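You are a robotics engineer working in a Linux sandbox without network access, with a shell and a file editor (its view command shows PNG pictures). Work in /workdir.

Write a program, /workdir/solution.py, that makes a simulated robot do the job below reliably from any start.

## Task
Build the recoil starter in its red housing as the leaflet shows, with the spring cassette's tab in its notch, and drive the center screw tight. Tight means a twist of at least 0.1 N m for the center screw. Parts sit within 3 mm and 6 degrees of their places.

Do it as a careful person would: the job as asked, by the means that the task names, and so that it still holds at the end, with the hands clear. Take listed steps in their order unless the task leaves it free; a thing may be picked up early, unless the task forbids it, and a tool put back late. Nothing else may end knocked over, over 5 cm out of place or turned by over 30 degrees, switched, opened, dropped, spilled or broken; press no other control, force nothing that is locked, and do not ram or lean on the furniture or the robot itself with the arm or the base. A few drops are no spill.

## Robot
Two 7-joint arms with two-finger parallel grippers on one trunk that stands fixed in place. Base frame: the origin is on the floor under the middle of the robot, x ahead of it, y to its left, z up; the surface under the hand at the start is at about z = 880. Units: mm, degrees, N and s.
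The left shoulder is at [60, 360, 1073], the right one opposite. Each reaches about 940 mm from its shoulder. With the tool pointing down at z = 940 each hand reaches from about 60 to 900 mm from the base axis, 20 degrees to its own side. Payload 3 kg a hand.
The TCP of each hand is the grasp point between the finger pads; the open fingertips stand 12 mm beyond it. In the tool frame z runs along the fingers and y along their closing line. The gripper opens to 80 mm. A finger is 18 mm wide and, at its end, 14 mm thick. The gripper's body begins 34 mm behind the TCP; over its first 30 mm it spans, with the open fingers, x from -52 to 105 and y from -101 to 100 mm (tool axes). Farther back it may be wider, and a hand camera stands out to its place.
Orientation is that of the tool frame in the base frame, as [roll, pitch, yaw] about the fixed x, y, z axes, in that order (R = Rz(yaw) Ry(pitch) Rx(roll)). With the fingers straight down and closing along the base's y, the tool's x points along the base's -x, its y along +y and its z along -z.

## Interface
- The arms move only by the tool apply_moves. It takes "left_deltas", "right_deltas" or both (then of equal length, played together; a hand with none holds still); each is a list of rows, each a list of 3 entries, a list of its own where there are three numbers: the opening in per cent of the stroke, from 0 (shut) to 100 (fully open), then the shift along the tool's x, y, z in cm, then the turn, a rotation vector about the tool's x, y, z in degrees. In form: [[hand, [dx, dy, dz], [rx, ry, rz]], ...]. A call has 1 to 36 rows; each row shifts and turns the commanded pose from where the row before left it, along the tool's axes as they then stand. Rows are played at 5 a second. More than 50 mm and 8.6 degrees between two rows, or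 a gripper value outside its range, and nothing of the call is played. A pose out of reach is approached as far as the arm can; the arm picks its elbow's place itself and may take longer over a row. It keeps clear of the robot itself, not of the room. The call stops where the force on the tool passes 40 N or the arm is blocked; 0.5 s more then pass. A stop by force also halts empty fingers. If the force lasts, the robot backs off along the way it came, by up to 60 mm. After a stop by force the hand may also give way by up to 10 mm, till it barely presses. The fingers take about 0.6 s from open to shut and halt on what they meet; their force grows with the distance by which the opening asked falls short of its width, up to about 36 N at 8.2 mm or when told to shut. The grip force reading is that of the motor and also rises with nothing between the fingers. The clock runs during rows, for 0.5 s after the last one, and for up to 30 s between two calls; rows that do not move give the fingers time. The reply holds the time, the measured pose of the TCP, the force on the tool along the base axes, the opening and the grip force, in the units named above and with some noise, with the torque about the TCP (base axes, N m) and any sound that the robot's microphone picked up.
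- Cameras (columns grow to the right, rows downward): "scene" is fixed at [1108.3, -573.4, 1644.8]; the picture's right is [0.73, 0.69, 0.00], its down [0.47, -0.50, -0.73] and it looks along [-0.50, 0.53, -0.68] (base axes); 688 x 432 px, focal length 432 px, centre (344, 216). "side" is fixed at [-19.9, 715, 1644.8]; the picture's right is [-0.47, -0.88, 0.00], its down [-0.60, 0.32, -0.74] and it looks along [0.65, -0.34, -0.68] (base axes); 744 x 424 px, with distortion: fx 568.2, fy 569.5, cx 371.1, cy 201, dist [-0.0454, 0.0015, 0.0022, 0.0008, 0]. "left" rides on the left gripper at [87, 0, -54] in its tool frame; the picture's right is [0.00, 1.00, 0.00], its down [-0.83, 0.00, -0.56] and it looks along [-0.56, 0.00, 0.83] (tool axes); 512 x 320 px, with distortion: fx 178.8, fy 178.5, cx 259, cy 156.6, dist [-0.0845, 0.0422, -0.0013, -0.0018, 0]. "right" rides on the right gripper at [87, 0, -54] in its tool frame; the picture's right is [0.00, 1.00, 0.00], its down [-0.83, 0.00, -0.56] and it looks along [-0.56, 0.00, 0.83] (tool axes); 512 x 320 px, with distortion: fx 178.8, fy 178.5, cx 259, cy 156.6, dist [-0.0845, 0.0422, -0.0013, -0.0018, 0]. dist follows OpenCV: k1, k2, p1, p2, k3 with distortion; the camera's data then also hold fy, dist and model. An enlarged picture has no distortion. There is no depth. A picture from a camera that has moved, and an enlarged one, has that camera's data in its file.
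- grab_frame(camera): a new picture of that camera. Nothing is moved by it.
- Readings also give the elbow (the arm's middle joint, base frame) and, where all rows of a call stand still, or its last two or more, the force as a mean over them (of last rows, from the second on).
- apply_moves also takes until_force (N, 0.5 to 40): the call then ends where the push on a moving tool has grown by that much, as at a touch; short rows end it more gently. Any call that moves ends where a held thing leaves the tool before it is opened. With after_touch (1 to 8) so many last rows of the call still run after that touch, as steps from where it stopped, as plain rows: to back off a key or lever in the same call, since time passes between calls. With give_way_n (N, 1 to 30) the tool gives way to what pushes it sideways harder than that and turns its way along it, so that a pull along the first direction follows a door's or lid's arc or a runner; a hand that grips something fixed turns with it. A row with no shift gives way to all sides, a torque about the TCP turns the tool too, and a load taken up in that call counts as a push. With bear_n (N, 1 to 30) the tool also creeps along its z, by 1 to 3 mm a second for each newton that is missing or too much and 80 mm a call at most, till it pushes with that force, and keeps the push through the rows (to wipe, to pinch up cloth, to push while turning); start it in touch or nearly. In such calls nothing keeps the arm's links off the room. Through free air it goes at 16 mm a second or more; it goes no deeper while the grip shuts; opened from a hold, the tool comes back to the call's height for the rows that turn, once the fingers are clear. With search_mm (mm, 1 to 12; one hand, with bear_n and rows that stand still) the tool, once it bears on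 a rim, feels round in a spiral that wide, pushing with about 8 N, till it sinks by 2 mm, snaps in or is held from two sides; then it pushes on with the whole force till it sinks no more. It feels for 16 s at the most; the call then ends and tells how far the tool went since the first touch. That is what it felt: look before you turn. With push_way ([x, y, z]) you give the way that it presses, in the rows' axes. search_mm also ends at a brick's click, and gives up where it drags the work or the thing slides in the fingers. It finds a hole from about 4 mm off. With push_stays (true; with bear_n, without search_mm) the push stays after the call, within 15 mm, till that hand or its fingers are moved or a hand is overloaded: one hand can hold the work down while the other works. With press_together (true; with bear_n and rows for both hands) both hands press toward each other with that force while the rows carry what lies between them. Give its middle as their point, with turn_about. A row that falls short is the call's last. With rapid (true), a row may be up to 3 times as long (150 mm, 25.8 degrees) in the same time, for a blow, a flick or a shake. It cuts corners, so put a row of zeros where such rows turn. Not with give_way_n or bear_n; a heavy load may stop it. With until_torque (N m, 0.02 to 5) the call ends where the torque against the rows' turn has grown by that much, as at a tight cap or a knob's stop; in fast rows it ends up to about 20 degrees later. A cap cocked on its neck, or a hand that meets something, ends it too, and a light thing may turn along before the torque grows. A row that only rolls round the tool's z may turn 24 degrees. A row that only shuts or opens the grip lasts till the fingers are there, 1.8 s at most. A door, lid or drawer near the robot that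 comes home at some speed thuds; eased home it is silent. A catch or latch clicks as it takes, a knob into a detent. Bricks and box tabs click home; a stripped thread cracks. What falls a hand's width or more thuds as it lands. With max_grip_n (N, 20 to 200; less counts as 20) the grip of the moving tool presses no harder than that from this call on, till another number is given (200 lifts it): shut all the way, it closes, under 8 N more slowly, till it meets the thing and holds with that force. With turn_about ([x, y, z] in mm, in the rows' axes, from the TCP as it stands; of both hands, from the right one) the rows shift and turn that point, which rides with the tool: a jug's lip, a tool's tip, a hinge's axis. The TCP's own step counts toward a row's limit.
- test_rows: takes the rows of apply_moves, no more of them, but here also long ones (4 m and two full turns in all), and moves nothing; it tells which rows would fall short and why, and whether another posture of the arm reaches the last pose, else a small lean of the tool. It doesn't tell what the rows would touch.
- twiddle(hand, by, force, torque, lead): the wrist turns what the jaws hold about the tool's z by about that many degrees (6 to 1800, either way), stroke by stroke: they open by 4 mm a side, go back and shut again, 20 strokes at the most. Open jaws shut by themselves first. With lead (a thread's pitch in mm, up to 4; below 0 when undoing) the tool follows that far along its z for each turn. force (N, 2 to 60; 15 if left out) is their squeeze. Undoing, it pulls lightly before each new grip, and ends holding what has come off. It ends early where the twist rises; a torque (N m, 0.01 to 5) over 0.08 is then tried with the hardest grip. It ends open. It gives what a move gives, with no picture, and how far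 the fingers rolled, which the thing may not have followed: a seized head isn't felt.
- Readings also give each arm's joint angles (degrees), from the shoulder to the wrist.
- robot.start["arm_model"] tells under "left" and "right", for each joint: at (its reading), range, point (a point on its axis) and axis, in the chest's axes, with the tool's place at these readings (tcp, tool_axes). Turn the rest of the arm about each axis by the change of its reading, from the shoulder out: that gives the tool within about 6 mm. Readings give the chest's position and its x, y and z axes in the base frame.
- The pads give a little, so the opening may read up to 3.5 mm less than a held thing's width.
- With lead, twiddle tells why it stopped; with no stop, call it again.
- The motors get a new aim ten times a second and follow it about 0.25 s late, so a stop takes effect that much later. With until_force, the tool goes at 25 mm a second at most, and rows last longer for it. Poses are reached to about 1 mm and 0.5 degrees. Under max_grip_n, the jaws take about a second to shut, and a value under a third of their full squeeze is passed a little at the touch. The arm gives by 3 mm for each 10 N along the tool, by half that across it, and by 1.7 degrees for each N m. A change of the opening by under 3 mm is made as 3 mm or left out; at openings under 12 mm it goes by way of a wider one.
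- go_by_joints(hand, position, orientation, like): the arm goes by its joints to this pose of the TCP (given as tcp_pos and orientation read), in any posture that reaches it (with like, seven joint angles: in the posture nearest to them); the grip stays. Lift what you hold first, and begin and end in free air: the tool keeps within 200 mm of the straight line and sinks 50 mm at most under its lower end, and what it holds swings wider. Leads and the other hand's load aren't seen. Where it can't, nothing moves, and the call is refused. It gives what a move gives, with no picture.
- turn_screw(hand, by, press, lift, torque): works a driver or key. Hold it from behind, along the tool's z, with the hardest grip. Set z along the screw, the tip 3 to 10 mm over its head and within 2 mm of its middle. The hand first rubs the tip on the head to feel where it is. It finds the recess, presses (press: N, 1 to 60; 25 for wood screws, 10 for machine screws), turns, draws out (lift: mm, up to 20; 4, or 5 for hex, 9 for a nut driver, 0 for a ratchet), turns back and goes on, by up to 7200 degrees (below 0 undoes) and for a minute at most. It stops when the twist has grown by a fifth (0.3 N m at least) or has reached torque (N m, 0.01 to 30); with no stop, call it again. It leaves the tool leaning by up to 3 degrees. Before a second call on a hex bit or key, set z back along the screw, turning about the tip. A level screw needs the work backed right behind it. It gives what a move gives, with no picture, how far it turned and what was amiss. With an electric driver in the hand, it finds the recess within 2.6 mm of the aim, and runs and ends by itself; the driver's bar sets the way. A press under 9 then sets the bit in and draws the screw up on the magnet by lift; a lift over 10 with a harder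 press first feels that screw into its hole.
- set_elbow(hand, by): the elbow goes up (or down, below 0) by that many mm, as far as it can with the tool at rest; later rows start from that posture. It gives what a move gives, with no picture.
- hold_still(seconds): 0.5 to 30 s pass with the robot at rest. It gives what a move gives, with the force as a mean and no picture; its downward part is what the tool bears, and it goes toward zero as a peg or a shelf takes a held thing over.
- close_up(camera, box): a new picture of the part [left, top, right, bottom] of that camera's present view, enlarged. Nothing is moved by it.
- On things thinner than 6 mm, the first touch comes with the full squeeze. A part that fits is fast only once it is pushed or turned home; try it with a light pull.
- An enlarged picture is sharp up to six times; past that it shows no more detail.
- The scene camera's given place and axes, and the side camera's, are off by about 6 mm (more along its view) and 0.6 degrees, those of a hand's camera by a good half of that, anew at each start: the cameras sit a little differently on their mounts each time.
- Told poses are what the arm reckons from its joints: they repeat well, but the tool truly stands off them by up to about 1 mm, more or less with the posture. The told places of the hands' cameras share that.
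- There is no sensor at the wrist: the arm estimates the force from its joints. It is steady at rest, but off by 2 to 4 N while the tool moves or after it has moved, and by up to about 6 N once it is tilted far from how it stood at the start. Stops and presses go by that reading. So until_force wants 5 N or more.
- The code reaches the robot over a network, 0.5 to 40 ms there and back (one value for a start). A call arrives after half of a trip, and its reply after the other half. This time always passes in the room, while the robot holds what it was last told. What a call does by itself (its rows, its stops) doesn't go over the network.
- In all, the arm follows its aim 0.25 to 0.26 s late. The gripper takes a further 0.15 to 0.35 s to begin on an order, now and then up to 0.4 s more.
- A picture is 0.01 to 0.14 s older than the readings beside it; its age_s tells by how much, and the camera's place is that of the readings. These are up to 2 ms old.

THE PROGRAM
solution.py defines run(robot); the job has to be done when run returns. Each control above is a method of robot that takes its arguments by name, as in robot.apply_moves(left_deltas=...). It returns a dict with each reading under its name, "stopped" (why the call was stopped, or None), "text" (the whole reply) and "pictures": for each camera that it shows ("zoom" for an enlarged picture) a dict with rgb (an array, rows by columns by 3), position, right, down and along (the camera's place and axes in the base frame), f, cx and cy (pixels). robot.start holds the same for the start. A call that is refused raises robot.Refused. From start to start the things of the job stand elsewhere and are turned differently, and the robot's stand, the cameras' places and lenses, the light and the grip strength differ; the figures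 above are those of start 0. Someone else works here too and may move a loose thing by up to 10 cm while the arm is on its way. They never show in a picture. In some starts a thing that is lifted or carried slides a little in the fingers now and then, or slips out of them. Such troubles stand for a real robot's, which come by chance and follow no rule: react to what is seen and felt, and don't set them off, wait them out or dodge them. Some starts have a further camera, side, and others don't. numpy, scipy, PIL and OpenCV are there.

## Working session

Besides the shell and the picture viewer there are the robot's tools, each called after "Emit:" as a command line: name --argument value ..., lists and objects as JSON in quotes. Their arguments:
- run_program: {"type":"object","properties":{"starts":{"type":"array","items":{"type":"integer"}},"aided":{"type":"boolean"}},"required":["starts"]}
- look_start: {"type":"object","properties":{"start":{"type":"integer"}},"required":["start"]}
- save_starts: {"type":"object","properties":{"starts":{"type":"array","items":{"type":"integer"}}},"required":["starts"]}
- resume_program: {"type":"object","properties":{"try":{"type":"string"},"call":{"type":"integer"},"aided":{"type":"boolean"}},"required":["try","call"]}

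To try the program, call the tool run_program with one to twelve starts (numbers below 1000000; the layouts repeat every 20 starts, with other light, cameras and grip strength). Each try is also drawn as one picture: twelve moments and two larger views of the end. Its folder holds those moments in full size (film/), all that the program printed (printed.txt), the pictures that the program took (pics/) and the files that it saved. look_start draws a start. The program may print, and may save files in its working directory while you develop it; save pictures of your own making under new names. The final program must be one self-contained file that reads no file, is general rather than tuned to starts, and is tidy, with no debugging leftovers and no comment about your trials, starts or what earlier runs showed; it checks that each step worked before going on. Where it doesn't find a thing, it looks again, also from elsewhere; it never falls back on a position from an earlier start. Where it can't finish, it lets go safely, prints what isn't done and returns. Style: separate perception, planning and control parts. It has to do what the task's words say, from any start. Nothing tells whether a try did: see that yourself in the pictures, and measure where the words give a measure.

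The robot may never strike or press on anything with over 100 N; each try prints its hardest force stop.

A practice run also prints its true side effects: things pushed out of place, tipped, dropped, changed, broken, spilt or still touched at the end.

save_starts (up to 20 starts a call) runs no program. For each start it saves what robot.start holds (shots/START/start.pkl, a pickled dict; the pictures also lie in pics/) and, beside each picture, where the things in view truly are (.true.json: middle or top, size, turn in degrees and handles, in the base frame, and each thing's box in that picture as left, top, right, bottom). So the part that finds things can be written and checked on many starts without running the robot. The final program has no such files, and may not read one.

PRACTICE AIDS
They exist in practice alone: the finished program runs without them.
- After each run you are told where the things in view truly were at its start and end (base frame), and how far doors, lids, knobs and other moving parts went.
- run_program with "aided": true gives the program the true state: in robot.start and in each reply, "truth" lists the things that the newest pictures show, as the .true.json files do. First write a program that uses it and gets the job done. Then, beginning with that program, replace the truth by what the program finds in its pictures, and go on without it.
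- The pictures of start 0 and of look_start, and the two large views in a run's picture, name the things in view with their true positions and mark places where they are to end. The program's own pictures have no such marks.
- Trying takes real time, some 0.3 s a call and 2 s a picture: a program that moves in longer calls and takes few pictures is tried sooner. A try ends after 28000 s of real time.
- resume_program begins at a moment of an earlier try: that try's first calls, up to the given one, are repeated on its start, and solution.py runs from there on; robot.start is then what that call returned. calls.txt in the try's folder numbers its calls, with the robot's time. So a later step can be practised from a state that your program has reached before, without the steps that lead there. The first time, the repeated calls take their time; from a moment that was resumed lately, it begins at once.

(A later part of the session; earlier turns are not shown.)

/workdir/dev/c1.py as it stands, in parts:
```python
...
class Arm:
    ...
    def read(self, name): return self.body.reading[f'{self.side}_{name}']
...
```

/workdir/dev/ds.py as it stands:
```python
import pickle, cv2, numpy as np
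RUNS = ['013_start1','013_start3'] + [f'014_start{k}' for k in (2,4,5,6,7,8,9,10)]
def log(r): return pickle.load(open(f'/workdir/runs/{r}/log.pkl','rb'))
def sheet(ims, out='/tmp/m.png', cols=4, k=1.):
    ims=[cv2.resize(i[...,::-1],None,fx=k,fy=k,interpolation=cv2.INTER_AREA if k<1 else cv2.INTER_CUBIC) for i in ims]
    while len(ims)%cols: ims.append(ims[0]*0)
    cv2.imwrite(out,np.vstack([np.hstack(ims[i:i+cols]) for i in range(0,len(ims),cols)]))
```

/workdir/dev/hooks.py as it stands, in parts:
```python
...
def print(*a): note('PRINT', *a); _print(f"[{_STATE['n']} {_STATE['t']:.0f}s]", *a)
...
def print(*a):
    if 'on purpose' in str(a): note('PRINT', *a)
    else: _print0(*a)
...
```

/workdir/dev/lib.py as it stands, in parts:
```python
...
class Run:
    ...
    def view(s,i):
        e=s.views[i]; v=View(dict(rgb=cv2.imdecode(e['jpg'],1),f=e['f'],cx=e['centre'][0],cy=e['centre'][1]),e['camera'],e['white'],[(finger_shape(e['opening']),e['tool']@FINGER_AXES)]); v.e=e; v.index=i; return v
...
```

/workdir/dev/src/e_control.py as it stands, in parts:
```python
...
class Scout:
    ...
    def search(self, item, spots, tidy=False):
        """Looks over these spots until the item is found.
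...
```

Emit:
run_program --starts '[139,140,141,142,143,144,145,146,147,148,149,150]'

```text
start 139: the program ran to its end; ended at 831 s after 502 calls; force stops 0; side effects: none; picture: runs/067_start139/film.png
truly, at the start (base frame, mm): spring cassette middle [785.0, 268.0, 894.0], turned -35.0 degrees; rope reel middle [768.0, 162.0, 902.0], turned -70.0 degrees; starter pawl middle [772.0, -172.0, 902.0], turned -90.0 degrees; starter pawl middle [772.0, -220.0, 902.0], turned -90.0 degrees; friction collar middle [838.0, -210.0, 894.0], turned -90.0 degrees; friction plate middle [840.0, -300.0, 894.0], turned -90.0 degrees; center screw middle [768.0, -270.0, 902.0], turned -90.0 degrees; cross screwdriver middle [694.0, -248.0, 904.0], turned -90.0 degrees; starter housing middle [777.0, -1.0, 915.0], turned -90.0 degrees; starter job board middle [768.0, -20.0, 903.0], turned -90.0 degrees; tire inflator pressure dial middle [922.0, 5.0, 940.0], turned to 0.0 degrees (shut 0.0, open 120.0); maple block middle [770.0, -590.0, 915.0], turned 100.0 degrees
truly, at the end (base frame, mm): spring cassette middle [763.0, -20.0, 899.0], turned -91.0 degrees; rope reel middle [768.0, -20.0, 917.0], turned -92.0 degrees; starter pawl middle [766.0, -2.0, 927.0], turned 90.0 degrees; starter pawl middle [770.0, -39.0, 927.0], turned -91.0 degrees; friction collar middle [767.0, -20.0, 932.0], turned -159.0 degrees; friction plate middle [767.0, -20.0, 943.0], turned -93.0 degrees; cross screwdriver middle [692.0, -246.0, 904.0], turned -90.0 degrees; starter leaflet middle [713.0, 638.0, 1013.0], turned -66.0 degrees; maple block middle [770.0, -590.0, 915.0], turned 100.0 degrees; starter job board middle [768.0, -20.0, 903.0], turned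 -90.0 degrees; starter housing middle [777.0, -1.0, 915.0], turned -91.0 degrees
truly, parts that move: tire inflator pressure dial turns from 0 (shut) to 120 (open) degrees: 0 at the start, 0 to 0 on the way, 0 at the end; measuring drawer slides from 0 (shut) to 352 (open) mm: 0 at the start, 0 to 0 on the way, 0 at the end; spanners drawer slides from 0 (shut) to 352 (open) mm: 0 at the start, 0 to 0 on the way, 0 at the end; tire inflator start button slides from 0 (shut) to 4 (open) mm: -0 at the start, -0 to -0 on the way, -0 at the end; locks drawer slides from 0 (shut) to 352 (open) mm: 0 at the start, 0 to 0 on the way, 0 at the end
[110 163s] Trying again: the rope reel slipped out of the fingers.
[501 826s] The starter is built and its screw is tight.

start 140: the program ran to its end; ended at 984 s after 603 calls; force stops 0; side effects: none; picture: runs/067_start140/film.png
truly, at the start (base frame, mm): spring cassette middle [785.0, 268.0, 894.0], turned -35.0 degrees; rope reel middle [768.0, 162.0, 902.0], turned -70.0 degrees; starter pawl middle [772.0, -172.0, 902.0], turned -90.0 degrees; starter pawl middle [772.0, -220.0, 902.0], turned -90.0 degrees; friction collar middle [838.0, -210.0, 894.0], turned -90.0 degrees; friction plate middle [840.0, -300.0, 894.0], turned -90.0 degrees; center screw middle [768.0, -270.0, 902.0], turned -90.0 degrees; cross screwdriver middle [694.0, -248.0, 904.0], turned -90.0 degrees; starter housing middle [777.0, -1.0, 915.0], turned -90.0 degrees; starter job board middle [768.0, -20.0, 903.0], turned -90.0 degrees; starter leaflet middle [650.0, 643.0, 1013.0], turned -66.0 degrees
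truly, at the end (base frame, mm): spring cassette middle [764.0, -19.0, 899.0], turned -90.0 degrees; rope reel middle [768.0, -20.0, 917.0], turned -91.0 degrees; starter pawl middle [766.0, -1.0, 927.0], turned 90.0 degrees; starter pawl middle [770.0, -39.0, 927.0], turned -91.0 degrees; friction collar middle [768.0, -20.0, 932.0], turned -1.0 degrees; friction plate middle [769.0, -19.0, 943.0], turned -70.0 degrees; cross screwdriver middle [695.0, -247.0, 904.0], turned -90.0 degrees; starter leaflet middle [650.0, 643.0, 1013.0], turned -66.0 degrees; maple block middle [770.0, -590.0, 915.0], turned 100.0 degrees; starter job board middle [768.0, -20.0, 903.0], turned -90.0 degrees; starter housing middle [777.0, -1.0, 915.0], turned -90.0 degrees
truly, parts that move: measuring drawer slides from 0 (shut) to 352 (open) mm: 0 at the start, 0 to 0 on the way, 0 at the end; spanners drawer slides from 0 (shut) to 352 (open) mm: 0 at the start, 0 to 0 on the way, 0 at the end; tire inflator pressure dial turns from 0 (shut) to 120 (open) degrees: 0 at the start, 0 to 0 on the way, 0 at the end; tire inflator start button slides from 0 (shut) to 4 (open) mm: -0 at the start, -0 to -0 on the way, -0 at the end; locks drawer slides from 0 (shut) to 352 (open) mm: 0 at the start, 0 to 0 on the way, 0 at the end
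[246 348s] Trying again: the friction plate slipped out of the fingers.
[415 700s] Trying again: the fingers did not get a hold on the screwdriver.
[441 734s] Trying again: the screwdriver slipped out of the fingers.
[602 980s] The starter is built and its screw is tight.

start 141: the program ran to its end; ended at 811 s after 488 calls; force stops 0; side effects: none; picture: runs/067_start141/film.png
truly, at the start (base frame, mm): spring cassette middle [785.0, 268.0, 894.0], turned -35.0 degrees; rope reel middle [768.0, 162.0, 902.0], turned -70.0 degrees; starter pawl middle [772.0, -172.0, 902.0], turned -90.0 degrees; starter pawl middle [772.0, -220.0, 902.0], turned -90.0 degrees; friction collar middle [838.0, -210.0, 894.0], turned -90.0 degrees; friction plate middle [840.0, -300.0, 894.0], turned -90.0 degrees; center screw middle [768.0, -270.0, 902.0], turned -90.0 degrees; cross screwdriver middle [694.0, -248.0, 904.0], turned -90.0 degrees; starter housing middle [777.0, -1.0, 915.0], turned -90.0 degrees; starter job board middle [768.0, -20.0, 903.0], turned -90.0 degrees; starter leaflet middle [716.0, 588.0, 1013.0], turned -71.0 degrees; tire inflator pressure dial middle [922.0, 5.0, 940.0], turned to 0.0 degrees (shut 0.0, open 120.0)
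truly, at the end (base frame, mm): spring cassette middle [764.0, -20.0, 899.0], turned -91.0 degrees; rope reel middle [768.0, -20.0, 917.0], turned -92.0 degrees; starter pawl middle [769.0, -39.0, 927.0], turned -92.0 degrees; starter pawl middle [766.0, -1.0, 927.0], turned 90.0 degrees; friction collar middle [768.0, -20.0, 932.0], turned -121.0 degrees; friction plate middle [768.0, -20.0, 943.0], turned -83.0 degrees; center screw middle [768.0, -20.0, 943.0], turned -170.0 degrees; cross screwdriver middle [696.0, -246.0, 904.0], turned -91.0 degrees; starter leaflet middle [716.0, 588.0, 1013.0], turned -71.0 degrees; maple block middle [770.0, -590.0, 915.0], turned 100.0 degrees; starter job board middle [768.0, -20.0, 903.0], turned -90.0 degrees; starter housing middle [777.0, -1.0, 915.0], turned -90.0 degrees
truly, parts that move: tire inflator pressure dial turns from 0 (shut) to 120 (open) degrees: 0 at the start, 0 to 0 on the way, 0 at the end; measuring drawer slides from 0 (shut) to 352 (open) mm: 0 at the start, 0 to 0 on the way, 0 at the end; spanners drawer slides from 0 (shut) to 352 (open) mm: 0 at the start, 0 to 0 on the way, 0 at the end; tire inflator start button slides from 0 (shut) to 4 (open) mm: -0 at the start, -0 to -0 on the way, -0 at the end; locks drawer slides from 0 (shut) to 352 (open) mm: 0 at the start, 0 to 0 on the way, 0 at the end
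[111 158s] Trying again: the rope reel slipped out of the fingers.
[487 808s] The starter is built and its screw is tight.

start 142: the program ran to its end; ended at 767 s after 469 calls; force stops 0; side effects: none; picture: runs/067_start142/film.png
truly, at the start (base frame, mm): spring cassette middle [785.0, 268.0, 894.0], turned -35.0 degrees; rope reel middle [768.0, 162.0, 902.0], turned -70.0 degrees; starter pawl middle [772.0, -172.0, 902.0], turned -90.0 degrees; starter pawl middle [772.0, -220.0, 902.0], turned -90.0 degrees; friction collar middle [838.0, -210.0, 894.0], turned -90.0 degrees; friction plate middle [840.0, -300.0, 894.0], turned -90.0 degrees; center screw middle [768.0, -270.0, 902.0], turned -90.0 degrees; cross screwdriver middle [694.0, -248.0, 904.0], turned -90.0 degrees; starter housing middle [777.0, -1.0, 915.0], turned -90.0 degrees; starter job board middle [768.0, -20.0, 903.0], turned -90.0 degrees; tire inflator pressure dial middle [922.0, 5.0, 940.0], turned to 0.0 degrees (shut 0.0, open 120.0)
truly, at the end (base frame, mm): spring cassette middle [764.0, -20.0, 899.0], turned -90.0 degrees; rope reel middle [769.0, -20.0, 917.0], turned -90.0 degrees; starter pawl middle [767.0, -1.0, 927.0], turned 89.0 degrees; starter pawl middle [771.0, -38.0, 927.0], turned -90.0 degrees; friction collar middle [768.0, -19.0, 932.0], turned -98.0 degrees; friction plate middle [768.0, -20.0, 943.0], turned -86.0 degrees; cross screwdriver middle [695.0, -248.0, 904.0], turned -89.0 degrees; starter leaflet middle [719.0, 631.0, 1013.0], turned -70.0 degrees; maple block middle [770.0, -590.0, 915.0], turned 100.0 degrees; starter job board middle [768.0, -20.0, 903.0], turned -90.0 degrees; starter housing middle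 [777.0, -1.0, 915.0], turned -90.0 degrees
truly, parts that move: tire inflator pressure dial turns from 0 (shut) to 120 (open) degrees: 0 at the start, 0 to 0 on the way, 0 at the end; measuring drawer slides from 0 (shut) to 352 (open) mm: 0 at the start, 0 to 0 on the way, 0 at the end; spanners drawer slides from 0 (shut) to 352 (open) mm: 0 at the start, 0 to 0 on the way, 0 at the end; tire inflator start button slides from 0 (shut) to 4 (open) mm: -0 at the start, -0 to -0 on the way, -0 at the end; locks drawer slides from 0 (shut) to 352 (open) mm: 0 at the start, 0 to 0 on the way, 0 at the end
[140 200s] Trying again: the friction collar is no longer where it was.
[468 763s] The starter is built and its screw is tight.

start 143: the program ran to its end; ended at 781 s after 466 calls; force stops 0; side effects: none; picture: runs/067_start143/film.png
truly, at the start (base frame, mm): spring cassette middle [785.0, 268.0, 894.0], turned -35.0 degrees; rope reel middle [768.0, 162.0, 902.0], turned -70.0 degrees; starter pawl middle [772.0, -172.0, 902.0], turned -90.0 degrees; starter pawl middle [772.0, -220.0, 902.0], turned -90.0 degrees; friction collar middle [838.0, -210.0, 894.0], turned -90.0 degrees; friction plate middle [840.0, -300.0, 894.0], turned -90.0 degrees; cross screwdriver middle [694.0, -248.0, 904.0], turned -90.0 degrees; starter housing middle [777.0, -1.0, 915.0], turned -90.0 degrees; starter leaflet middle [637.0, 622.0, 1013.0], turned -59.0 degrees; starter job board middle [768.0, -20.0, 903.0], turned -90.0 degrees; tire inflator pressure dial middle [922.0, 5.0, 940.0], turned to 0.0 degrees (shut 0.0, open 120.0)
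truly, at the end (base frame, mm): spring cassette middle [764.0, -20.0, 899.0], turned -90.0 degrees; rope reel middle [768.0, -20.0, 917.0], turned -91.0 degrees; starter pawl middle [770.0, -39.0, 927.0], turned -92.0 degrees; starter pawl middle [766.0, -1.0, 927.0], turned 89.0 degrees; friction collar middle [768.0, -20.0, 932.0], turned -1.0 degrees; friction plate middle [768.0, -20.0, 943.0], turned -88.0 degrees; cross screwdriver middle [693.0, -246.0, 904.0], turned -91.0 degrees; starter leaflet middle [637.0, 622.0, 1013.0], turned -59.0 degrees; maple block middle [770.0, -590.0, 915.0], turned 100.0 degrees; starter job board middle [768.0, -20.0, 903.0], turned -90.0 degrees; starter housing middle [777.0, -1.0, 915.0], turned -90.0 degrees
truly, parts that move: tire inflator pressure dial turns from 0 (shut) to 120 (open) degrees: 0 at the start, 0 to 0 on the way, 0 at the end; measuring drawer slides from 0 (shut) to 352 (open) mm: 0 at the start, 0 to 0 on the way, 0 at the end; spanners drawer slides from 0 (shut) to 352 (open) mm: 0 at the start, 0 to 0 on the way, 0 at the end; tire inflator start button slides from 0 (shut) to 4 (open) mm: -0 at the start, -0 to -0 on the way, -0 at the end; locks drawer slides from 0 (shut) to 352 (open) mm: 0 at the start, 0 to 0 on the way, 0 at the end; bronze bushing slides from 0 (shut) to 17 (open) mm: 0 at the start, 0 to 0 on the way, 0 at the end
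[465 777s] The starter is built and its screw is tight.

start 144: the program ran to its end; ended at 751 s after 434 calls; force stops 0; side effects: none; picture: runs/067_start144/film.png
truly, at the start (base frame, mm): spring cassette middle [785.0, 268.0, 894.0], turned -35.0 degrees; rope reel middle [768.0, 162.0, 902.0], turned -70.0 degrees; starter pawl middle [772.0, -172.0, 902.0], turned -90.0 degrees; starter pawl middle [772.0, -220.0, 902.0], turned -90.0 degrees; friction collar middle [838.0, -210.0, 894.0], turned -90.0 degrees; friction plate middle [840.0, -300.0, 894.0], turned -90.0 degrees; center screw middle [768.0, -270.0, 902.0], turned -90.0 degrees; cross screwdriver middle [694.0, -248.0, 904.0], turned -90.0 degrees; starter housing middle [777.0, -1.0, 915.0], turned -90.0 degrees; starter job board middle [768.0, -20.0, 903.0], turned -90.0 degrees; maple block middle [770.0, -590.0, 915.0], turned 100.0 degrees
truly, at the end (base frame, mm): spring cassette middle [764.0, -20.0, 899.0], turned -90.0 degrees; rope reel middle [769.0, -21.0, 917.0], turned -91.0 degrees; starter pawl middle [766.0, -1.0, 927.0], turned 90.0 degrees; starter pawl middle [771.0, -40.0, 927.0], turned -91.0 degrees; friction collar middle [768.0, -21.0, 932.0], turned -1.0 degrees; friction plate middle [768.0, -20.0, 943.0], turned -91.0 degrees; center screw middle [768.0, -20.0, 943.0], turned -160.0 degrees; cross screwdriver middle [694.0, -247.0, 904.0], turned -90.0 degrees; starter leaflet middle [703.0, 628.0, 1013.0], turned -78.0 degrees; maple block middle [770.0, -590.0, 915.0], turned 100.0 degrees; starter job board middle [768.0, -20.0, 903.0], turned -90.0 degrees; starter housing middle [777.0, -1.0, 915.0], turned -91.0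 degrees
truly, parts that move: measuring drawer slides from 0 (shut) to 352 (open) mm: 0 at the start, 0 to 0 on the way, 0 at the end; spanners drawer slides from 0 (shut) to 352 (open) mm: 0 at the start, 0 to 0 on the way, 0 at the end; tire inflator pressure dial turns from 0 (shut) to 120 (open) degrees: 0 at the start, 0 to 0 on the way, 0 at the end; tire inflator start button slides from 0 (shut) to 4 (open) mm: -0 at the start, -0 to -0 on the way, -0 at the end; locks drawer slides from 0 (shut) to 352 (open) mm: 0 at the start, 0 to 0 on the way, 0 at the end
[433 747s] The starter is built and its screw is tight.

start 145: the program ran to its end; ended at 1054 s after 632 calls; force stops 0; side effects: none; picture: runs/067_start145/film.png
truly, at the start (base frame, mm): spring cassette middle [785.0, 268.0, 894.0], turned -35.0 degrees; rope reel middle [768.0, 162.0, 902.0], turned -70.0 degrees; starter pawl middle [772.0, -172.0, 902.0], turned -90.0 degrees; starter pawl middle [772.0, -220.0, 902.0], turned -90.0 degrees; friction collar middle [838.0, -210.0, 894.0], turned -90.0 degrees; friction plate middle [840.0, -300.0, 894.0], turned -90.0 degrees; center screw middle [768.0, -270.0, 902.0], turned -90.0 degrees; cross screwdriver middle [694.0, -248.0, 904.0], turned -90.0 degrees
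truly, at the end (base frame, mm): spring cassette middle [764.0, -20.0, 899.0], turned -90.0 degrees; rope reel middle [768.0, -19.0, 917.0], turned -91.0 degrees; starter pawl middle [766.0, 0.0, 927.0], turned 90.0 degrees; starter pawl middle [770.0, -39.0, 927.0], turned -91.0 degrees; friction collar middle [767.0, -20.0, 932.0], turned 0.0 degrees; friction plate middle [767.0, -20.0, 943.0], turned -92.0 degrees; center screw middle [768.0, -20.0, 943.0], turned -147.0 degrees; cross screwdriver middle [695.0, -246.0, 904.0], turned -91.0 degrees; starter leaflet middle [622.0, 631.0, 1013.0], turned -78.0 degrees; maple block middle [770.0, -590.0, 915.0], turned 100.0 degrees; starter job board middle [768.0, -20.0, 903.0], turned -90.0 degrees; starter housing middle [777.0, -1.0, 915.0], turned -90.0 degrees
truly, parts that move: measuring drawer slides from 0 (shut) to 352 (open) mm: 0 at the start, 0 to 0 on the way, 0 at the end; spanners drawer slides from 0 (shut) to 352 (open) mm: 0 at the start, 0 to 0 on the way, 0 at the end; tire inflator pressure dial turns from 0 (shut) to 120 (open) degrees: 0 at the start, 0 to 0 on the way, 0 at the end; tire inflator start button slides from 0 (shut) to 4 (open) mm: -0 at the start, -0 to -0 on the way, -0 at the end; locks drawer slides from 0 (shut) to 352 (open) mm: 0 at the start, 0 to 0 on the way, 0 at the end
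[191 273s] Trying again: the pawl slipped out of the fingers.
[368 515s] Trying again: the friction plate slipped out of the fingers.
[419 597s] Trying again: the friction plate slipped out of the fingers.
[631 1050s] The starter is built and its screw is tight.

start 146: the program ran to its end; ended at 780 s after 445 calls; force stops 0; side effects: none; picture: runs/067_start146/film.png
truly, at the start (base frame, mm): spring cassette middle [785.0, 268.0, 894.0], turned -35.0 degrees; rope reel middle [768.0, 162.0, 902.0], turned -70.0 degrees; starter pawl middle [772.0, -172.0, 902.0], turned -90.0 degrees; starter pawl middle [772.0, -220.0, 902.0], turned -90.0 degrees; friction collar middle [838.0, -210.0, 894.0], turned -90.0 degrees; friction plate middle [840.0, -300.0, 894.0], turned -90.0 degrees; center screw middle [768.0, -270.0, 902.0], turned -90.0 degrees; cross screwdriver middle [694.0, -248.0, 904.0], turned -90.0 degrees; maple block middle [770.0, -590.0, 915.0], turned 100.0 degrees; starter housing middle [777.0, -1.0, 915.0], turned -90.0 degrees; starter job board middle [768.0, -20.0, 903.0], turned -90.0 degrees; tire inflator air chuck middle [990.0, -130.0, 1022.0], turned -90.0 degrees; tire inflator hose middle [991.0, -254.0, 942.0]
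truly, at the end (base frame, mm): spring cassette middle [763.0, -20.0, 899.0], turned -91.0 degrees; rope reel middle [768.0, -20.0, 917.0], turned -91.0 degrees; starter pawl middle [766.0, -1.0, 927.0], turned 89.0 degrees; starter pawl middle [770.0, -39.0, 927.0], turned -91.0 degrees; friction collar middle [768.0, -19.0, 932.0], turned -120.0 degrees; friction plate middle [768.0, -20.0, 943.0], turned -91.0 degrees; center screw middle [768.0, -20.0, 943.0], turned -162.0 degrees; cross screwdriver middle [693.0, -246.0, 904.0], turned -90.0 degrees; starter leaflet middle [682.0, 620.0, 1013.0], turned -78.0 degrees; maple block middle [770.0, -590.0, 915.0], turned 100.0 degrees; starter job board middle [768.0, -20.0, 903.0], turned -90.0 degrees; starter housing middle [777.0, -1.0, 915.0], turned -90.0 degrees
truly, parts that move: measuring drawer slides from 0 (shut) to 352 (open) mm: 0 at the start, 0 to 0 on the way, 0 at the end; tire inflator pressure dial turns from 0 (shut) to 120 (open) degrees: 0 at the start, 0 to 0 on the way, 0 at the end; tire inflator start button slides from 0 (shut) to 4 (open) mm: -0 at the start, -0 to -0 on the way, -0 at the end; locks drawer slides from 0 (shut) to 352 (open) mm: 0 at the start, 0 to 0 on the way, 0 at the end
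[444 776s] The starter is built and its screw is tight.

start 147: the program ran to its end; ended at 1195 s after 736 calls; force stops 0; side effects: none; picture: runs/067_start147/film.png
truly, at the start (base frame, mm): spring cassette middle [785.0, 268.0, 894.0], turned -35.0 degrees; rope reel middle [768.0, 162.0, 902.0], turned -70.0 degrees; starter pawl middle [772.0, -172.0, 902.0], turned -90.0 degrees; starter pawl middle [772.0, -220.0, 902.0], turned -90.0 degrees; friction collar middle [838.0, -210.0, 894.0], turned -90.0 degrees; friction plate middle [840.0, -300.0, 894.0], turned -90.0 degrees; center screw middle [768.0, -270.0, 902.0], turned -90.0 degrees; cross screwdriver middle [694.0, -248.0, 904.0], turned -90.0 degrees; starter housing middle [777.0, -1.0, 915.0], turned -90.0 degrees; starter job board middle [768.0, -20.0, 903.0], turned -90.0 degrees
truly, at the end (base frame, mm): spring cassette middle [763.0, -19.0, 899.0], turned -90.0 degrees; rope reel middle [768.0, -19.0, 917.0], turned -91.0 degrees; starter pawl middle [766.0, 0.0, 927.0], turned 90.0 degrees; starter pawl middle [770.0, -38.0, 927.0], turned -92.0 degrees; friction collar middle [768.0, -19.0, 932.0], turned -120.0 degrees; friction plate middle [768.0, -20.0, 943.0], turned -93.0 degrees; center screw middle [768.0, -20.0, 943.0], turned -164.0 degrees; cross screwdriver middle [695.0, -243.0, 904.0], turned -90.0 degrees; starter leaflet middle [713.0, 595.0, 1013.0], turned -70.0 degrees; maple block middle [770.0, -590.0, 915.0], turned 100.0 degrees; starter job board middle [768.0, -20.0, 903.0], turned -90.0 degrees; starter housing middle [777.0, -1.0, 915.0], turned -90.0 degrees
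truly, parts that move: measuring drawer slides from 0 (shut) to 352 (open) mm: 0 at the start, 0 to 0 on the way, 0 at the end; spanners drawer slides from 0 (shut) to 352 (open) mm: 0 at the start, 0 to 0 on the way, 0 at the end; tire inflator pressure dial turns from 0 (shut) to 120 (open) degrees: 0 at the start, 0 to 0 on the way, 0 at the end; tire inflator start button slides from 0 (shut) to 4 (open) mm: -0 at the start, -0 to -0 on the way, -0 at the end; locks drawer slides from 0 (shut) to 352 (open) mm: 0 at the start, 0 to 0 on the way, 0 at the end
[129 182s] Trying again: the rope reel slipped out of the fingers.
[289 397s] Trying again: the pawl slipped out of the fingers.
[329 468s] Trying again: the pawl slipped out of the fingers.
[646 1057s] Trying again: the screwdriver has slid too far in the fingers.
[735 1191s] The starter is built and its screw is tight.

start 148: the program ran to its end; ended at 1371 s after 865 calls; force stops 0; side effects: none; picture: runs/067_start148/film.png
truly, at the start (base frame, mm): spring cassette middle [785.0, 268.0, 894.0], turned -35.0 degrees; rope reel middle [768.0, 162.0, 902.0], turned -70.0 degrees; starter pawl middle [772.0, -172.0, 902.0], turned -90.0 degrees; starter pawl middle [772.0, -220.0, 902.0], turned -90.0 degrees; friction collar middle [838.0, -210.0, 894.0], turned -90.0 degrees; friction plate middle [840.0, -300.0, 894.0], turned -90.0 degrees; center screw middle [768.0, -270.0, 902.0], turned -90.0 degrees; cross screwdriver middle [694.0, -248.0, 904.0], turned -90.0 degrees; starter housing middle [777.0, -1.0, 915.0], turned -90.0 degrees; starter job board middle [768.0, -20.0, 903.0], turned -90.0 degrees; tire inflator pressure dial middle [922.0, 5.0, 940.0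], turned to 0.0 degrees (shut 0.0, open 120.0); tire inflator start button middle [929.0, -50.0, 928.0], slid to -0.0 (shut 0.0, open 4.0)
truly, at the end (base frame, mm): spring cassette middle [764.0, -20.0, 899.0], turned -89.0 degrees; rope reel middle [769.0, -20.0, 917.0], turned -91.0 degrees; starter pawl middle [771.0, -39.0, 927.0], turned -88.0 degrees; starter pawl middle [767.0, -2.0, 927.0], turned 91.0 degrees; friction collar middle [769.0, -21.0, 932.0], turned 0.0 degrees; friction plate middle [769.0, -20.0, 943.0], turned -92.0 degrees; cross screwdriver middle [698.0, -248.0, 904.0], turned -90.0 degrees; starter leaflet middle [646.0, 645.0, 1013.0], turned -71.0 degrees; maple block middle [770.0, -590.0, 915.0], turned 100.0 degrees; starter job board middle [769.0, -20.0, 903.0], turned -90.0 degrees; starter housing middle [777.0, -1.0, 915.0], turned -90.0 degrees
truly, parts that move: tire inflator pressure dial turns from 0 (shut) to 120 (open) degrees: 0 at the start, 0 to 0 on the way, 0 at the end; tire inflator start button slides from 0 (shut) to 4 (open) mm: -0 at the start, -0 to -0 on the way, -0 at the end; measuring drawer slides from 0 (shut) to 352 (open) mm: 0 at the start, 0 to 0 on the way, 0 at the end; spanners drawer slides from 0 (shut) to 352 (open) mm: 0 at the start, 0 to 0 on the way, 0 at the end; locks drawer slides from 0 (shut) to 352 (open) mm: 0 at the start, 0 to 0 on the way, 0 at the end
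[116 166s] Trying again: the rope reel slipped out of the fingers.
[246 341s] Trying again: the pawl slipped out of the fingers.
[364 500s] Trying again: the pawl slipped out of the fingers.
[410 563s] Trying again: the pawl slipped out of the fingers.
[485 674s] Trying again: the pawl slipped out of the fingers.
[641 891s] Trying again: the center screw slipped out of the fingers.
[864 1368s] The starter is built and its screw is tight.

start 149: the program ran to its end; ended at 730 s after 440 calls; force stops 0; side effects: none; picture: runs/067_start149/film.png
truly, at the start (base frame, mm): spring cassette middle [785.0, 268.0, 894.0], turned -35.0 degrees; rope reel middle [768.0, 162.0, 902.0], turned -70.0 degrees; starter pawl middle [772.0, -172.0, 902.0], turned -90.0 degrees; starter pawl middle [772.0, -220.0, 902.0], turned -90.0 degrees; friction collar middle [838.0, -210.0, 894.0], turned -90.0 degrees; friction plate middle [840.0, -300.0, 894.0], turned -90.0 degrees; cross screwdriver middle [694.0, -248.0, 904.0], turned -90.0 degrees; starter housing middle [777.0, -1.0, 915.0], turned -90.0 degrees; starter job board middle [768.0, -20.0, 903.0], turned -90.0 degrees; tire inflator pressure dial middle [922.0, 5.0, 940.0], turned to 0.0 degrees (shut 0.0, open 120.0)
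truly, at the end (base frame, mm): spring cassette middle [763.0, -20.0, 899.0], turned -91.0 degrees; rope reel middle [768.0, -20.0, 917.0], turned -90.0 degrees; starter pawl middle [770.0, -39.0, 927.0], turned -91.0 degrees; starter pawl middle [766.0, -1.0, 927.0], turned 90.0 degrees; friction collar middle [768.0, -20.0, 932.0], turned -119.0 degrees; friction plate middle [768.0, -20.0, 943.0], turned -92.0 degrees; cross screwdriver middle [695.0, -250.0, 904.0], turned -89.0 degrees; starter leaflet middle [636.0, 615.0, 1013.0], turned -55.0 degrees; maple block middle [770.0, -590.0, 915.0], turned 100.0 degrees; starter job board middle [768.0, -20.0, 903.0], turned -90.0 degrees; starter housing middle [777.0, -1.0, 915.0], turned -90.0 degrees
truly, parts that move: tire inflator pressure dial turns from 0 (shut) to 120 (open) degrees: 0 at the start, 0 to 0 on the way, 0 at the end; measuring drawer slides from 0 (shut) to 352 (open) mm: 0 at the start, 0 to 0 on the way, 0 at the end; spanners drawer slides from 0 (shut) to 352 (open) mm: 0 at the start, 0 to 0 on the way, 0 at the end; tire inflator start button slides from 0 (shut) to 4 (open) mm: -0 at the start, -0 to -0 on the way, -0 at the end; locks drawer slides from 0 (shut) to 352 (open) mm: 0 at the start, 0 to 0 on the way, 0 at the end; bronze bushing slides from 0 (shut) to 17 (open) mm: 0 at the start, 0 to 0 on the way, 0 at the end
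[439 726s] The starter is built and its screw is tight.

start 150: the program ran to its end; ended at 729 s after 432 calls; force stops 0; side effects: none; picture: runs/067_start150/film.png
truly, at the start (base frame, mm): spring cassette middle [785.0, 268.0, 894.0], turned -35.0 degrees; rope reel middle [768.0, 162.0, 902.0], turned -70.0 degrees; starter pawl middle [772.0, -172.0, 902.0], turned -90.0 degrees; starter pawl middle [772.0, -220.0, 902.0], turned -90.0 degrees; friction collar middle [838.0, -210.0, 894.0], turned -90.0 degrees; friction plate middle [840.0, -300.0, 894.0], turned -90.0 degrees; starter housing middle [777.0, -1.0, 915.0], turned -90.0 degrees; cross screwdriver middle [694.0, -248.0, 904.0], turned -90.0 degrees; starter job board middle [768.0, -20.0, 903.0], turned -90.0 degrees; tire inflator pressure dial middle [922.0, 5.0, 940.0], turned to 0.0 degrees (shut 0.0, open 120.0); ball pressurizer cap middle [1100.0, 220.0, 1107.0], turned 90.0 degrees
truly, at the end (base frame, mm): spring cassette middle [764.0, -19.0, 899.0], turned -90.0 degrees; rope reel middle [768.0, -20.0, 917.0], turned -89.0 degrees; starter pawl middle [765.0, -1.0, 927.0], turned 93.0 degrees; starter pawl middle [771.0, -39.0, 927.0], turned -91.0 degrees; friction collar middle [768.0, -19.0, 932.0], turned 1.0 degrees; friction plate middle [768.0, -20.0, 943.0], turned -93.0 degrees; cross screwdriver middle [693.0, -248.0, 904.0], turned -91.0 degrees; starter leaflet middle [673.0, 630.0, 1013.0], turned -63.0 degrees; maple block middle [770.0, -590.0, 915.0], turned 100.0 degrees; starter job board middle [768.0, -20.0, 903.0], turned -90.0 degrees; starter housing middle [777.0, -1.0, 915.0], turned -90.0 degrees
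truly, parts that move: tire inflator pressure dial turns from 0 (shut) to 120 (open) degrees: 0 at the start, 0 to 0 on the way, 0 at the end; measuring drawer slides from 0 (shut) to 352 (open) mm: 0 at the start, 0 to 0 on the way, 0 at the end; spanners drawer slides from 0 (shut) to 352 (open) mm: 0 at the start, 0 to 0 on the way, 0 at the end; tire inflator start button slides from 0 (shut) to 4 (open) mm: -0 at the start, -0 to -0 on the way, -0 at the end; locks drawer slides from 0 (shut) to 352 (open) mm: 0 at the start, 0 to 0 on the way, 0 at the end; bronze bushing slides from 0 (shut) to 17 (open) mm: 0 at the start, 0 to 0 on the way, 0 at the end
[431 725s] The starter is built and its screw is tight.
```

```bash
cd /workdir; for s in $(seq 139 150); do python - <<EOF
import re
L=[l for l in open('runs/067_start$s/events.txt') if 'torque' in l and 'yaw' in l or 'STROKE' in l]
t=[float(re.search(r'torque (\S+)',l).group(1)) for l in L if 'STROKE' not in l]
print($s,'strokes',sum('STROKE' in l for l in L),'first',t[0],'max',max(t),'last',t[-3:])
EOF
done; awk '/^\[39[5-9] /{p=1} p' runs/067_start140/events.txt | cut -c1-200 | grep -v -E "align|rim follow" | head -22; grep -E "PRINT|DELIVERY pawl|REMOVAL|TAKEN pawl|PASSED|  grip|left the tool" runs/067_start148/events.txt | cut -c1-150 | sed -n 8,50p
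```

```text
139 strokes 1 first 0.26 max 0.88 last [0.86, 0.86, 0.0]
140 strokes 1 first 0.01 max 0.83 last [0.65, 0.83, 0.32]
141 strokes 1 first 0.01 max 0.73 last [0.55, 0.73, -0.31]
142 strokes 1 first -0.07 max 0.78 last [0.63, 0.78, 0.07]
143 strokes 1 first 0.01 max 0.99 last [0.78, 0.99, 0.09]
144 strokes 1 first -0.08 max 0.82 last [0.57, 0.82, -0.13]
145 strokes 1 first -0.04 max 0.86 last [0.59, 0.86, 0.02]
146 strokes 1 first 0.19 max 1.04 last [0.8, 1.04, 0.04]
147 strokes 1 first 0.05 max 0.7 last [0.6, 0.7, -0.33]
148 strokes 1 first 0.03 max 0.25 last [0.17, 0.19, -0.37]
149 strokes 1 first 0.12 max 1.03 last [0.86, 1.03, 0.13]
150 strokes 1 first 0.06 max 0.79 last [0.79, 0.69, -0.21]
[397 673s]   #92 track friction plate refit_base sup 0.65 [767.7, -18.1, 937.2, -0.3, 0.1, 15.1] d [ 0.3  1.3 -0.1 -0.3  0.  -0. ] 0.5s
[397 673s]   #93 track center screw* inspect sup 0.74 [767.1, -18.4, 934.2, -0.7, 0.7, 0.2] d [-0.5 -0.  -0.1  0.   0.4 -0. ] 0.2s
[401 680s]   #94 identify screwdriver examine sup 0.74 [692.1, -347.4, 896.3, -67.7, -66.8, -71.2] d [-3.2 -1.4  0.3 -0.  -0.  -0.6] 1.2s
[404 686s]   #95 track screwdriver close_on sup 0.89 [693.0, -349.1, 896.6, -68.2, -67.6, -70.6] d [ 0.9 -1.7  0.2 -0.9  0.   0.3] 0.2s
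[410 692s]     settled [-0.2  0.6  1.1] [-0.   0.   0.4]
[413 697s]     grip 39.6 31.9
[415 700s] PRINT Trying again: the fingers did not get a hold on the screwdriver.
[426 712s]   #97 identify screwdriver examine sup 0.73 [692.0, -348.4, 897.6, -67.6, -66.9, -71.1] d [ 2.6 -0.1 -1.   0.  -0.1  0.5] 1.9s
[429 720s]   #98 track screwdriver close_on sup 0.83 [692.8, -348.5, 896.7, -67.4, -66.8, -71.1] d [ 0.7 -0.1 -0.9  0.1 -0.   0.1] 0.1s
[435 725s]     settled [-0.1 -0.3  0.5] [0.1 0.2 0.1]
[438 730s]     grip 32.8 31.6
[439 732s] TAKEN screwdriver right [ 20.  38.   6.  85. -37.  78. -49.] tilt 87.0
[439 732s] FETCHED ('right', 32.5, [6.9, -0.0, 169.9, -163.1, 0.0, 76.1], 'cost', 14.7, 'goal', [766.5, -19.5, 954.2, -0.0, -0.0, -91.3], 'twist', np.float64(-69.0))
[440 733s]    ! apply_moves ['stopped in row 4 (right hand): the held thing left the tool; the commanded pose is now the measured one']
[441 734s] PRINT Trying again: the screwdriver slipped out of the fingers.
[455 756s]   #104 refine screwdriver leaning sup 0.50 [761.0, -15.3, 949.4, 2.9, 5.3, 0.1] d [ 0.  -0.1  0.3 -0.7 -0.5  0. ] 0.0s
[460 764s]   guess screwdriver 138 [([698.0, -337.0, 890.0], 87, 0.69), ([680.0, -35.0, 954.0], 107, 0.41)] 0.8s
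[464 768s]   #105 identify screwdriver examine sup 0.76 [697.4, -334.8, 894.6, -65.9, -67.9, -69.4] d [-0.8  2.2  4.5  0.1  0.   0.5] 1.8s
[464 768s] REMOVAL screwdriver ('right', 32.5, [4.0, -0.0, 168.0, -127.3, 0.0, 127.3], 'cost', 1.2, 'goal', [439.7, -3.0, 886.3, -123.2, -1.8, -129.5], 'twist', np.float64(32.0)) 8.3s
[467 786s]   #106 track screwdriver close_on sup 0.88 [697.0, -335.1, 895.4, -65.6, -67.8, -69.3] d [-0.4 -0.2  0.8  0.2 -0.   0.2] 0.1s
[468 787s]     settled [-0.1  0.1  0.2] [0.  0.  0.1]
[471 792s]     grip 32.8 31.2
[244 338s]     grip 29.2 16.0
[245 339s]    ! apply_moves ['stopped in row 5 (right hand): the held thing left the tool; the commanded pose is now the measured one']
[246 341s] PRINT Trying again: the pawl slipped out of the fingers.
[275 374s] DELIVERY pawl ('right', 7, [-0.0, -0.0, -14.0, -0.0, 0.0, 75.0], 'cost', 22.3, 'goal', [543.8, 0.0, 1034.2, -31.3, 111.5, 94.8], 'twist', n
[287 390s]     grip 6.0 26.0
[288 392s] TAKEN pawl right [18. 51. -3. 62.  2. 67. -5.] tilt 180.0
[305 418s]     grip 29.2 16.0
[308 424s] PASSED left 29.2
[352 480s] DELIVERY pawl ('right', 30, [10.2, -2.1, 13.5, 137.9, 115.7, 0.0], 'cost', 5.9, 'goal', [775.5, -0.8, 926.4, 0.2, 0.3, -179.0], 'twist', np
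[360 492s]     grip 29.2 16.2
[361 494s] TAKEN pawl right [  8.  40.   5.  81.  -4.  60. 113.] tilt 0.0
[363 498s]    ! apply_moves ['stopped in row 15 (right hand): the held thing left the tool; the commanded pose is now the measured one']
[364 500s] PRINT Trying again: the pawl slipped out of the fingers.
[398 537s] DELIVERY pawl None 0.2s
[398 537s] REMOVAL pawl ('right', np.float64(30.0), [9.7, 8.8, 12.6, 71.8, -65.5, 66.3], 'cost', 31.4, 'goal', [546.7, 9.4, 884.2, 58.8, -83.5, -83.5]
[408 560s]     grip 25.0 16.1
[409 562s]    ! apply_moves ['stopped in row 5 (right hand): the held thing left the tool; the commanded pose is now the measured one']
[410 563s] PRINT Trying again: the pawl slipped out of the fingers.
[445 601s] DELIVERY pawl None 0.2s
[445 601s] REMOVAL pawl ('right', np.float64(30.0), [9.1, 8.8, 12.5, 69.5, -69.3, 70.2], 'cost', 31.5, 'goal', [545.7, 9.8, 884.2, 61.8, -79.8, -79.8]
[454 624s]     grip 28.8 15.7
[455 626s] TAKEN pawl right [ -5.  49.  33.  74. -27.  64. -44.] tilt 90.0
[473 653s] DELIVERY pawl ('right', 9.1, [15.6, 9.4, 4.5, 89.8, -7.9, -7.9], 'cost', 17.2, 'goal', [541.9, 0.0, 967.5, -6.3, -54.6, -161.1], 'twist', n
[482 670s]     grip 8.2 18.8
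[483 672s] TAKEN pawl right [  9.  20.  27. 124.  -5.  31. -37.] tilt 90.0
[484 673s]    ! apply_moves ['stopped in row 4 (right hand): the held thing left the tool; the commanded pose is now the measured one']
[485 674s] PRINT Trying again: the pawl slipped out of the fingers.
[520 715s] DELIVERY pawl ('left', 9.1, [12.4, -9.4, 4.5, -89.8, 7.9, -7.9], 'cost', 21.0, 'goal', [541.9, 0.0, 973.8, 3.0, 51.4, -162.8], 'twist', np.
[529 735s]     grip 8.4 20.1
[530 737s] TAKEN pawl left [ 43.  22.  -4. 114. -17.  49. -62.] tilt 90.0
[541 759s]     grip 28.8 15.8
[544 764s] PASSED right 28.8
[601 841s]     grip 25.4 16.0
[637 885s]     grip 10.2 16.0
[640 889s]    ! apply_moves ['stopped in row 8 (right hand): the held thing left the tool; the commanded pose is now the measured one']
[641 891s] PRINT Trying again: the center screw slipped out of the fingers.
[663 916s] REMOVAL center screw ('right', np.float64(18.0), [10.7, -0.0, 11.2, 80.1, -77.2, -64.3], 'cost', 29.8, 'goal', [545.0, -8.3, 883.5, -53.5, 
[675 945s]     grip 18.0 16.3
[697 986s]     grip 3.6 15.8
[714 1012s]     grip 9.6 17.3
[717 1017s] PASSED left 9.6
[801 1272s]     grip 32.8 27.5
[864 1368s] PRINT The starter is built and its screw is tight.
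```

```bash
cd /workdir; cat > /tmp/v.py <<'EOF'
__name__='x'
exec(open('/workdir/dev/lib.py').read())
R=Run('067_start144')
ims=[]
for f in R.fits:
    if f['name'] in ('friction collar','friction plate') and f['caller'] in ('examine','close_on') : ims+=[R.view(i).rgb.astype(np.uint8) for i in f['views'][:1]]
print(len(ims)); sheet(ims[:6],cols=3)
EOF
OMP_NUM_THREADS=1 python /tmp/v.py
```

```text
6
```

View /tmp/m.png

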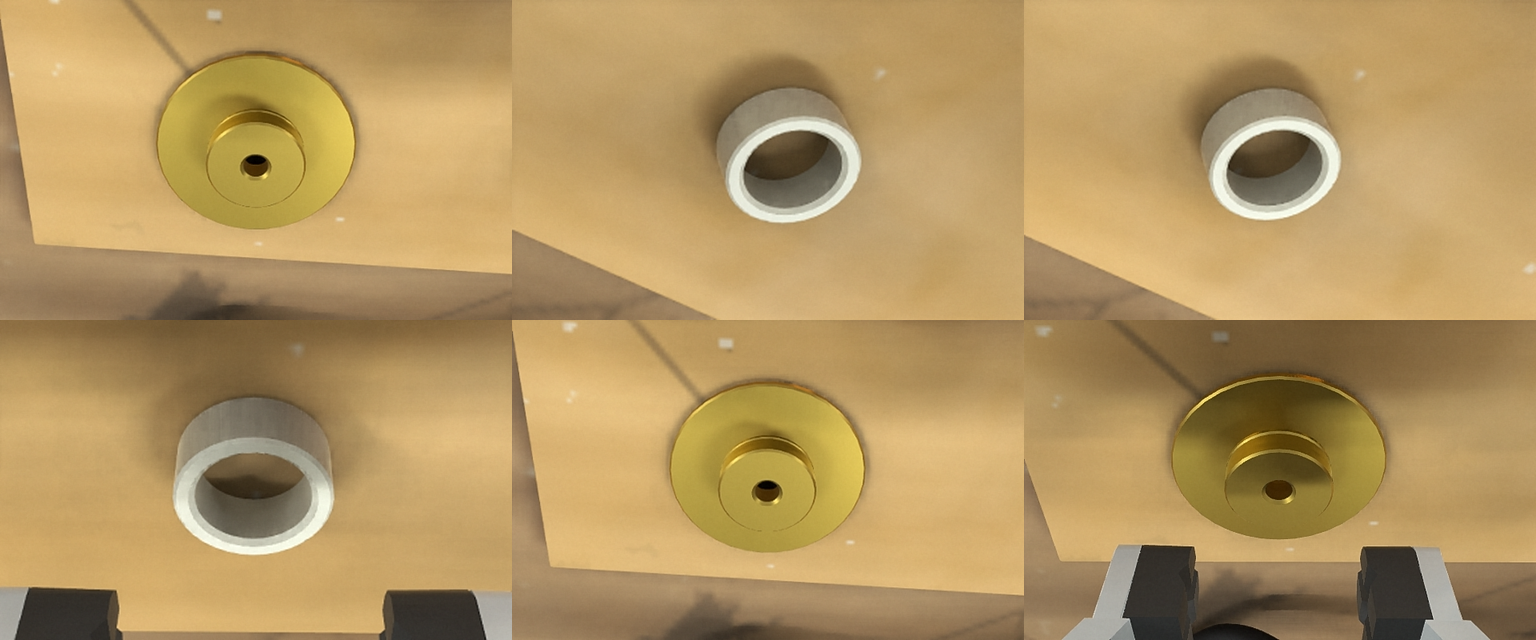

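```bash
cd /workdir; awk '/^\[80[0-9] /{p=1} p' runs/067_start148/events.txt | cut -c1-160 | grep -v -E "align|rim follow" | head -34; grep -E "twiddle|center screw\* inspect" runs/067_start148/events.txt | cut -c1-260; cat dev/strokes.py; echo; awk '/FETCHED/{p=1} p' runs/067_start144/events.txt | grep -E "torque|STROKE" | cut -c1-100
```

```text
[801 1272s]     grip 32.8 27.5
[802 1274s] TAKEN screwdriver right [ 21.  39.   5.  85. -37.  78. -50.] tilt 87.0
[802 1274s] FETCHED ('right', 32.5, [5.0, -0.0, 168.3, -163.1, 0.0, 76.1], 'cost', 13.9, 'goal', [768.8, -20.0, 952.3, -0.0, -0.0, -91.4], 'twist', np.float64(-
[808 1284s]   #181 track screwdriver measure_bit sup 0.80 [766.8, -17.4, 964.4, 1.4, 3.1, -91.3] d [-1.7  3.4 -1.6  2.9  0.8 -0. ] 0.1s
[814 1290s]     settled [ 0.4 -0.4  0.2] [-0.1 -0.   0. ]
[818 1294s]   #186 track screwdriver measure_bit sup 0.83 [769.5, -20.5, 957.7, 0.3, -0.2, -91.3] d [ 0.3 -0.1  0.2  0.2 -0.3  0. ] 0.1s
[824 1299s]     settled [ 0.4  0.1 -0.2] [-0.2 -0.1  0. ]
[825 1302s]    ! apply_moves ["stopped in row 11 (right hand): the force on the tool changed by as much as was asked; the commanded pose now lies on the row's l
[826 1304s]     torque 0.03 yaw 88.0 tip [768.2 -19.4 951.4]
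[827 1305s]     torque 0.15 yaw 82.0 tip [768.5 -19.2 951.6]
[828 1307s]     torque 0.02 yaw 76.0 tip [768.4 -19.  951.6]
[829 1309s]     torque -0.02 yaw 70.0 tip [768.4 -19.3 951.6]
[830 1311s]     torque -0.17 yaw 65.0 tip [768.5 -19.3 951.6]
[831 1312s]     torque -0.26 yaw 58.0 tip [768.4 -19.1 951.6]
[832 1314s]     torque -0.17 yaw 53.0 tip [768.7 -19.1 951.9]
[833 1316s]     torque -0.28 yaw 46.0 tip [768.4 -19.3 951.7]
[834 1318s]     torque -0.34 yaw 40.0 tip [768.9 -19.1 951.2]
[835 1319s]     torque -0.34 yaw 35.0 tip [769.  -19.4 950.5]
[836 1321s]     torque -0.18 yaw 28.0 tip [769.  -19.4 950.7]
[837 1323s]     torque -0.1 yaw 23.0 tip [768.9 -19.2 950.6]
[838 1324s]     torque 0.06 yaw 17.0 tip [768.6 -19.3 950.4]
[839 1326s]     torque -0.01 yaw 11.0 tip [768.8 -19.2 950.8]
[840 1328s]     torque 0.25 yaw 6.0 tip [768.6 -19.1 950.7]
[841 1330s]     torque 0.17 yaw -1.0 tip [768.7 -19.1 951.1]
[842 1331s]     torque 0.19 yaw -6.0 tip [768.7 -18.9 951.1]
[843 1333s]     torque -0.37 yaw -1.0 tip [769.1 -19.  951.1]
[845 1336s] STROKE True -0.44 [768.9 -18.4 966.1]
[850 1349s]     settled [ 0.  -0.1 -0.6] [-0.  -0.2  0. ]
[851 1352s]    ! apply_moves ["stopped in row 10 (right hand): the force on the tool changed by as much as was asked; the commanded pose now lies on the row's l
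[864 1368s]   #188 identify screwdriver examine sup 0.70 [696.4, -348.7, 896.5, -67.7, -66.8, -71.2] d [ 1.1 -0.9  0.3  0.2  0.2 -0.4] 1.6s
[864 1368s] PRINT The starter is built and its screw is tight.
[737 1046s]   #159 track center screw* inspect sup 0.79 [768.3, -20.6, 939.6, 0.3, -0.1, -14.3] d [ 0.   0.2  0.3  0.1 -0.2 -0. ] 0.2s
[747 1118s]    ! twiddle ['fingers rolled: 972.0', 'strokes: 7']
[754 1125s]   #164 track center screw* inspect sup 0.72 [769.5, -19.6, 937.6, 0.2, -0.8, -14.3] d [ 0.2 -0.1  0.  -0.3 -0.6 -0. ] 0.2s
[764 1194s]    ! twiddle ['fingers rolled: 972.0', 'strokes: 7']
[771 1201s]   #169 track center screw* inspect sup 0.75 [769.2, -19.4, 935.2, 0.3, 0.1, -14.3] d [-0.3 -0.  -0.1  0.3  0.9  0. ] 0.2s
[778 1244s]    ! twiddle ['fingers rolled: 295.0', 'strokes: 5', 'stopped: it turns too hard, or the strokes slip, at about 0.14 N m']
[785 1249s]   #174 track center screw* inspect sup 0.86 [768.7, -20.1, 934.5, -0.2, 0.2, -14.3] d [-0.  -0.2 -0.  -0.5  0.1  0. ] 0.2s
import sys,re
for r in sys.argv[1:]:
    print('==',r); cur=[]
    for l in open(r+'/events.txt'):
        m=re.search(r'torque (\S+) yaw (\S+) tip \[\s*(\S+)\s+(\S+)\s+(\S+)\s*\]',l)
        if m: cur.append([float(a) for a in m.groups()])
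        if 'screwdriver measure_bit' in l: print('   ',re.sub(r' +',' ',l.split('measure_bit')[1].strip())[:90])
        if 'STROKE' in l: print('  xy',cur[0][2:4],cur[-1][2:4],' '.join('%.1f/%d'%(c[4]-950,100*c[0]) for c in cur),l.split('STROKE')[1][:12]); cur=[]

[395 685s]     torque -0.08 yaw 88.0 tip [767.8 -20.1 951.1]
[396 686s]     torque 0.11 yaw 82.0 tip [768.  -20.1 951.1]
[397 688s]     torque -0.13 yaw 76.0 tip [768.1 -20.6 951. ]
[398 690s]     torque -0.15 yaw 70.0 tip [768.2 -20.8 951. ]
[399 692s]     torque 0.11 yaw 64.0 tip [768.5 -20.8 950. ]
[400 693s]     torque 0.12 yaw 58.0 tip [768.4 -21.  950. ]
[401 695s]     torque 0.24 yaw 52.0 tip [768.4 -20.9 950. ]
[402 697s]     torque 0.31 yaw 46.0 tip [768.2 -20.9 950.2]
[403 699s]     torque 0.24 yaw 40.0 tip [768.  -20.9 950.1]
[404 700s]     torque 0.35 yaw 34.0 tip [768.2 -20.9 950. ]
[405 702s]     torque 0.42 yaw 29.0 tip [768.4 -20.7 950.1]
[406 704s]     torque 0.48 yaw 23.0 tip [767.9 -20.6 950. ]
[407 705s]     torque 0.45 yaw 17.0 tip [767.8 -20.5 950. ]
[408 707s]     torque 0.63 yaw 11.0 tip [768.1 -20.3 950. ]
[409 709s]     torque 0.57 yaw 5.0 tip [767.9 -20.5 950. ]
[410 711s]     torque 0.82 yaw -1.0 tip [768.  -20.2 949.9]
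[411 712s]     torque -0.13 yaw 4.0 tip [768.  -20.1 950.1]
[413 716s] STROKE True -0.18 [768.6 -19.8 964.7]
```

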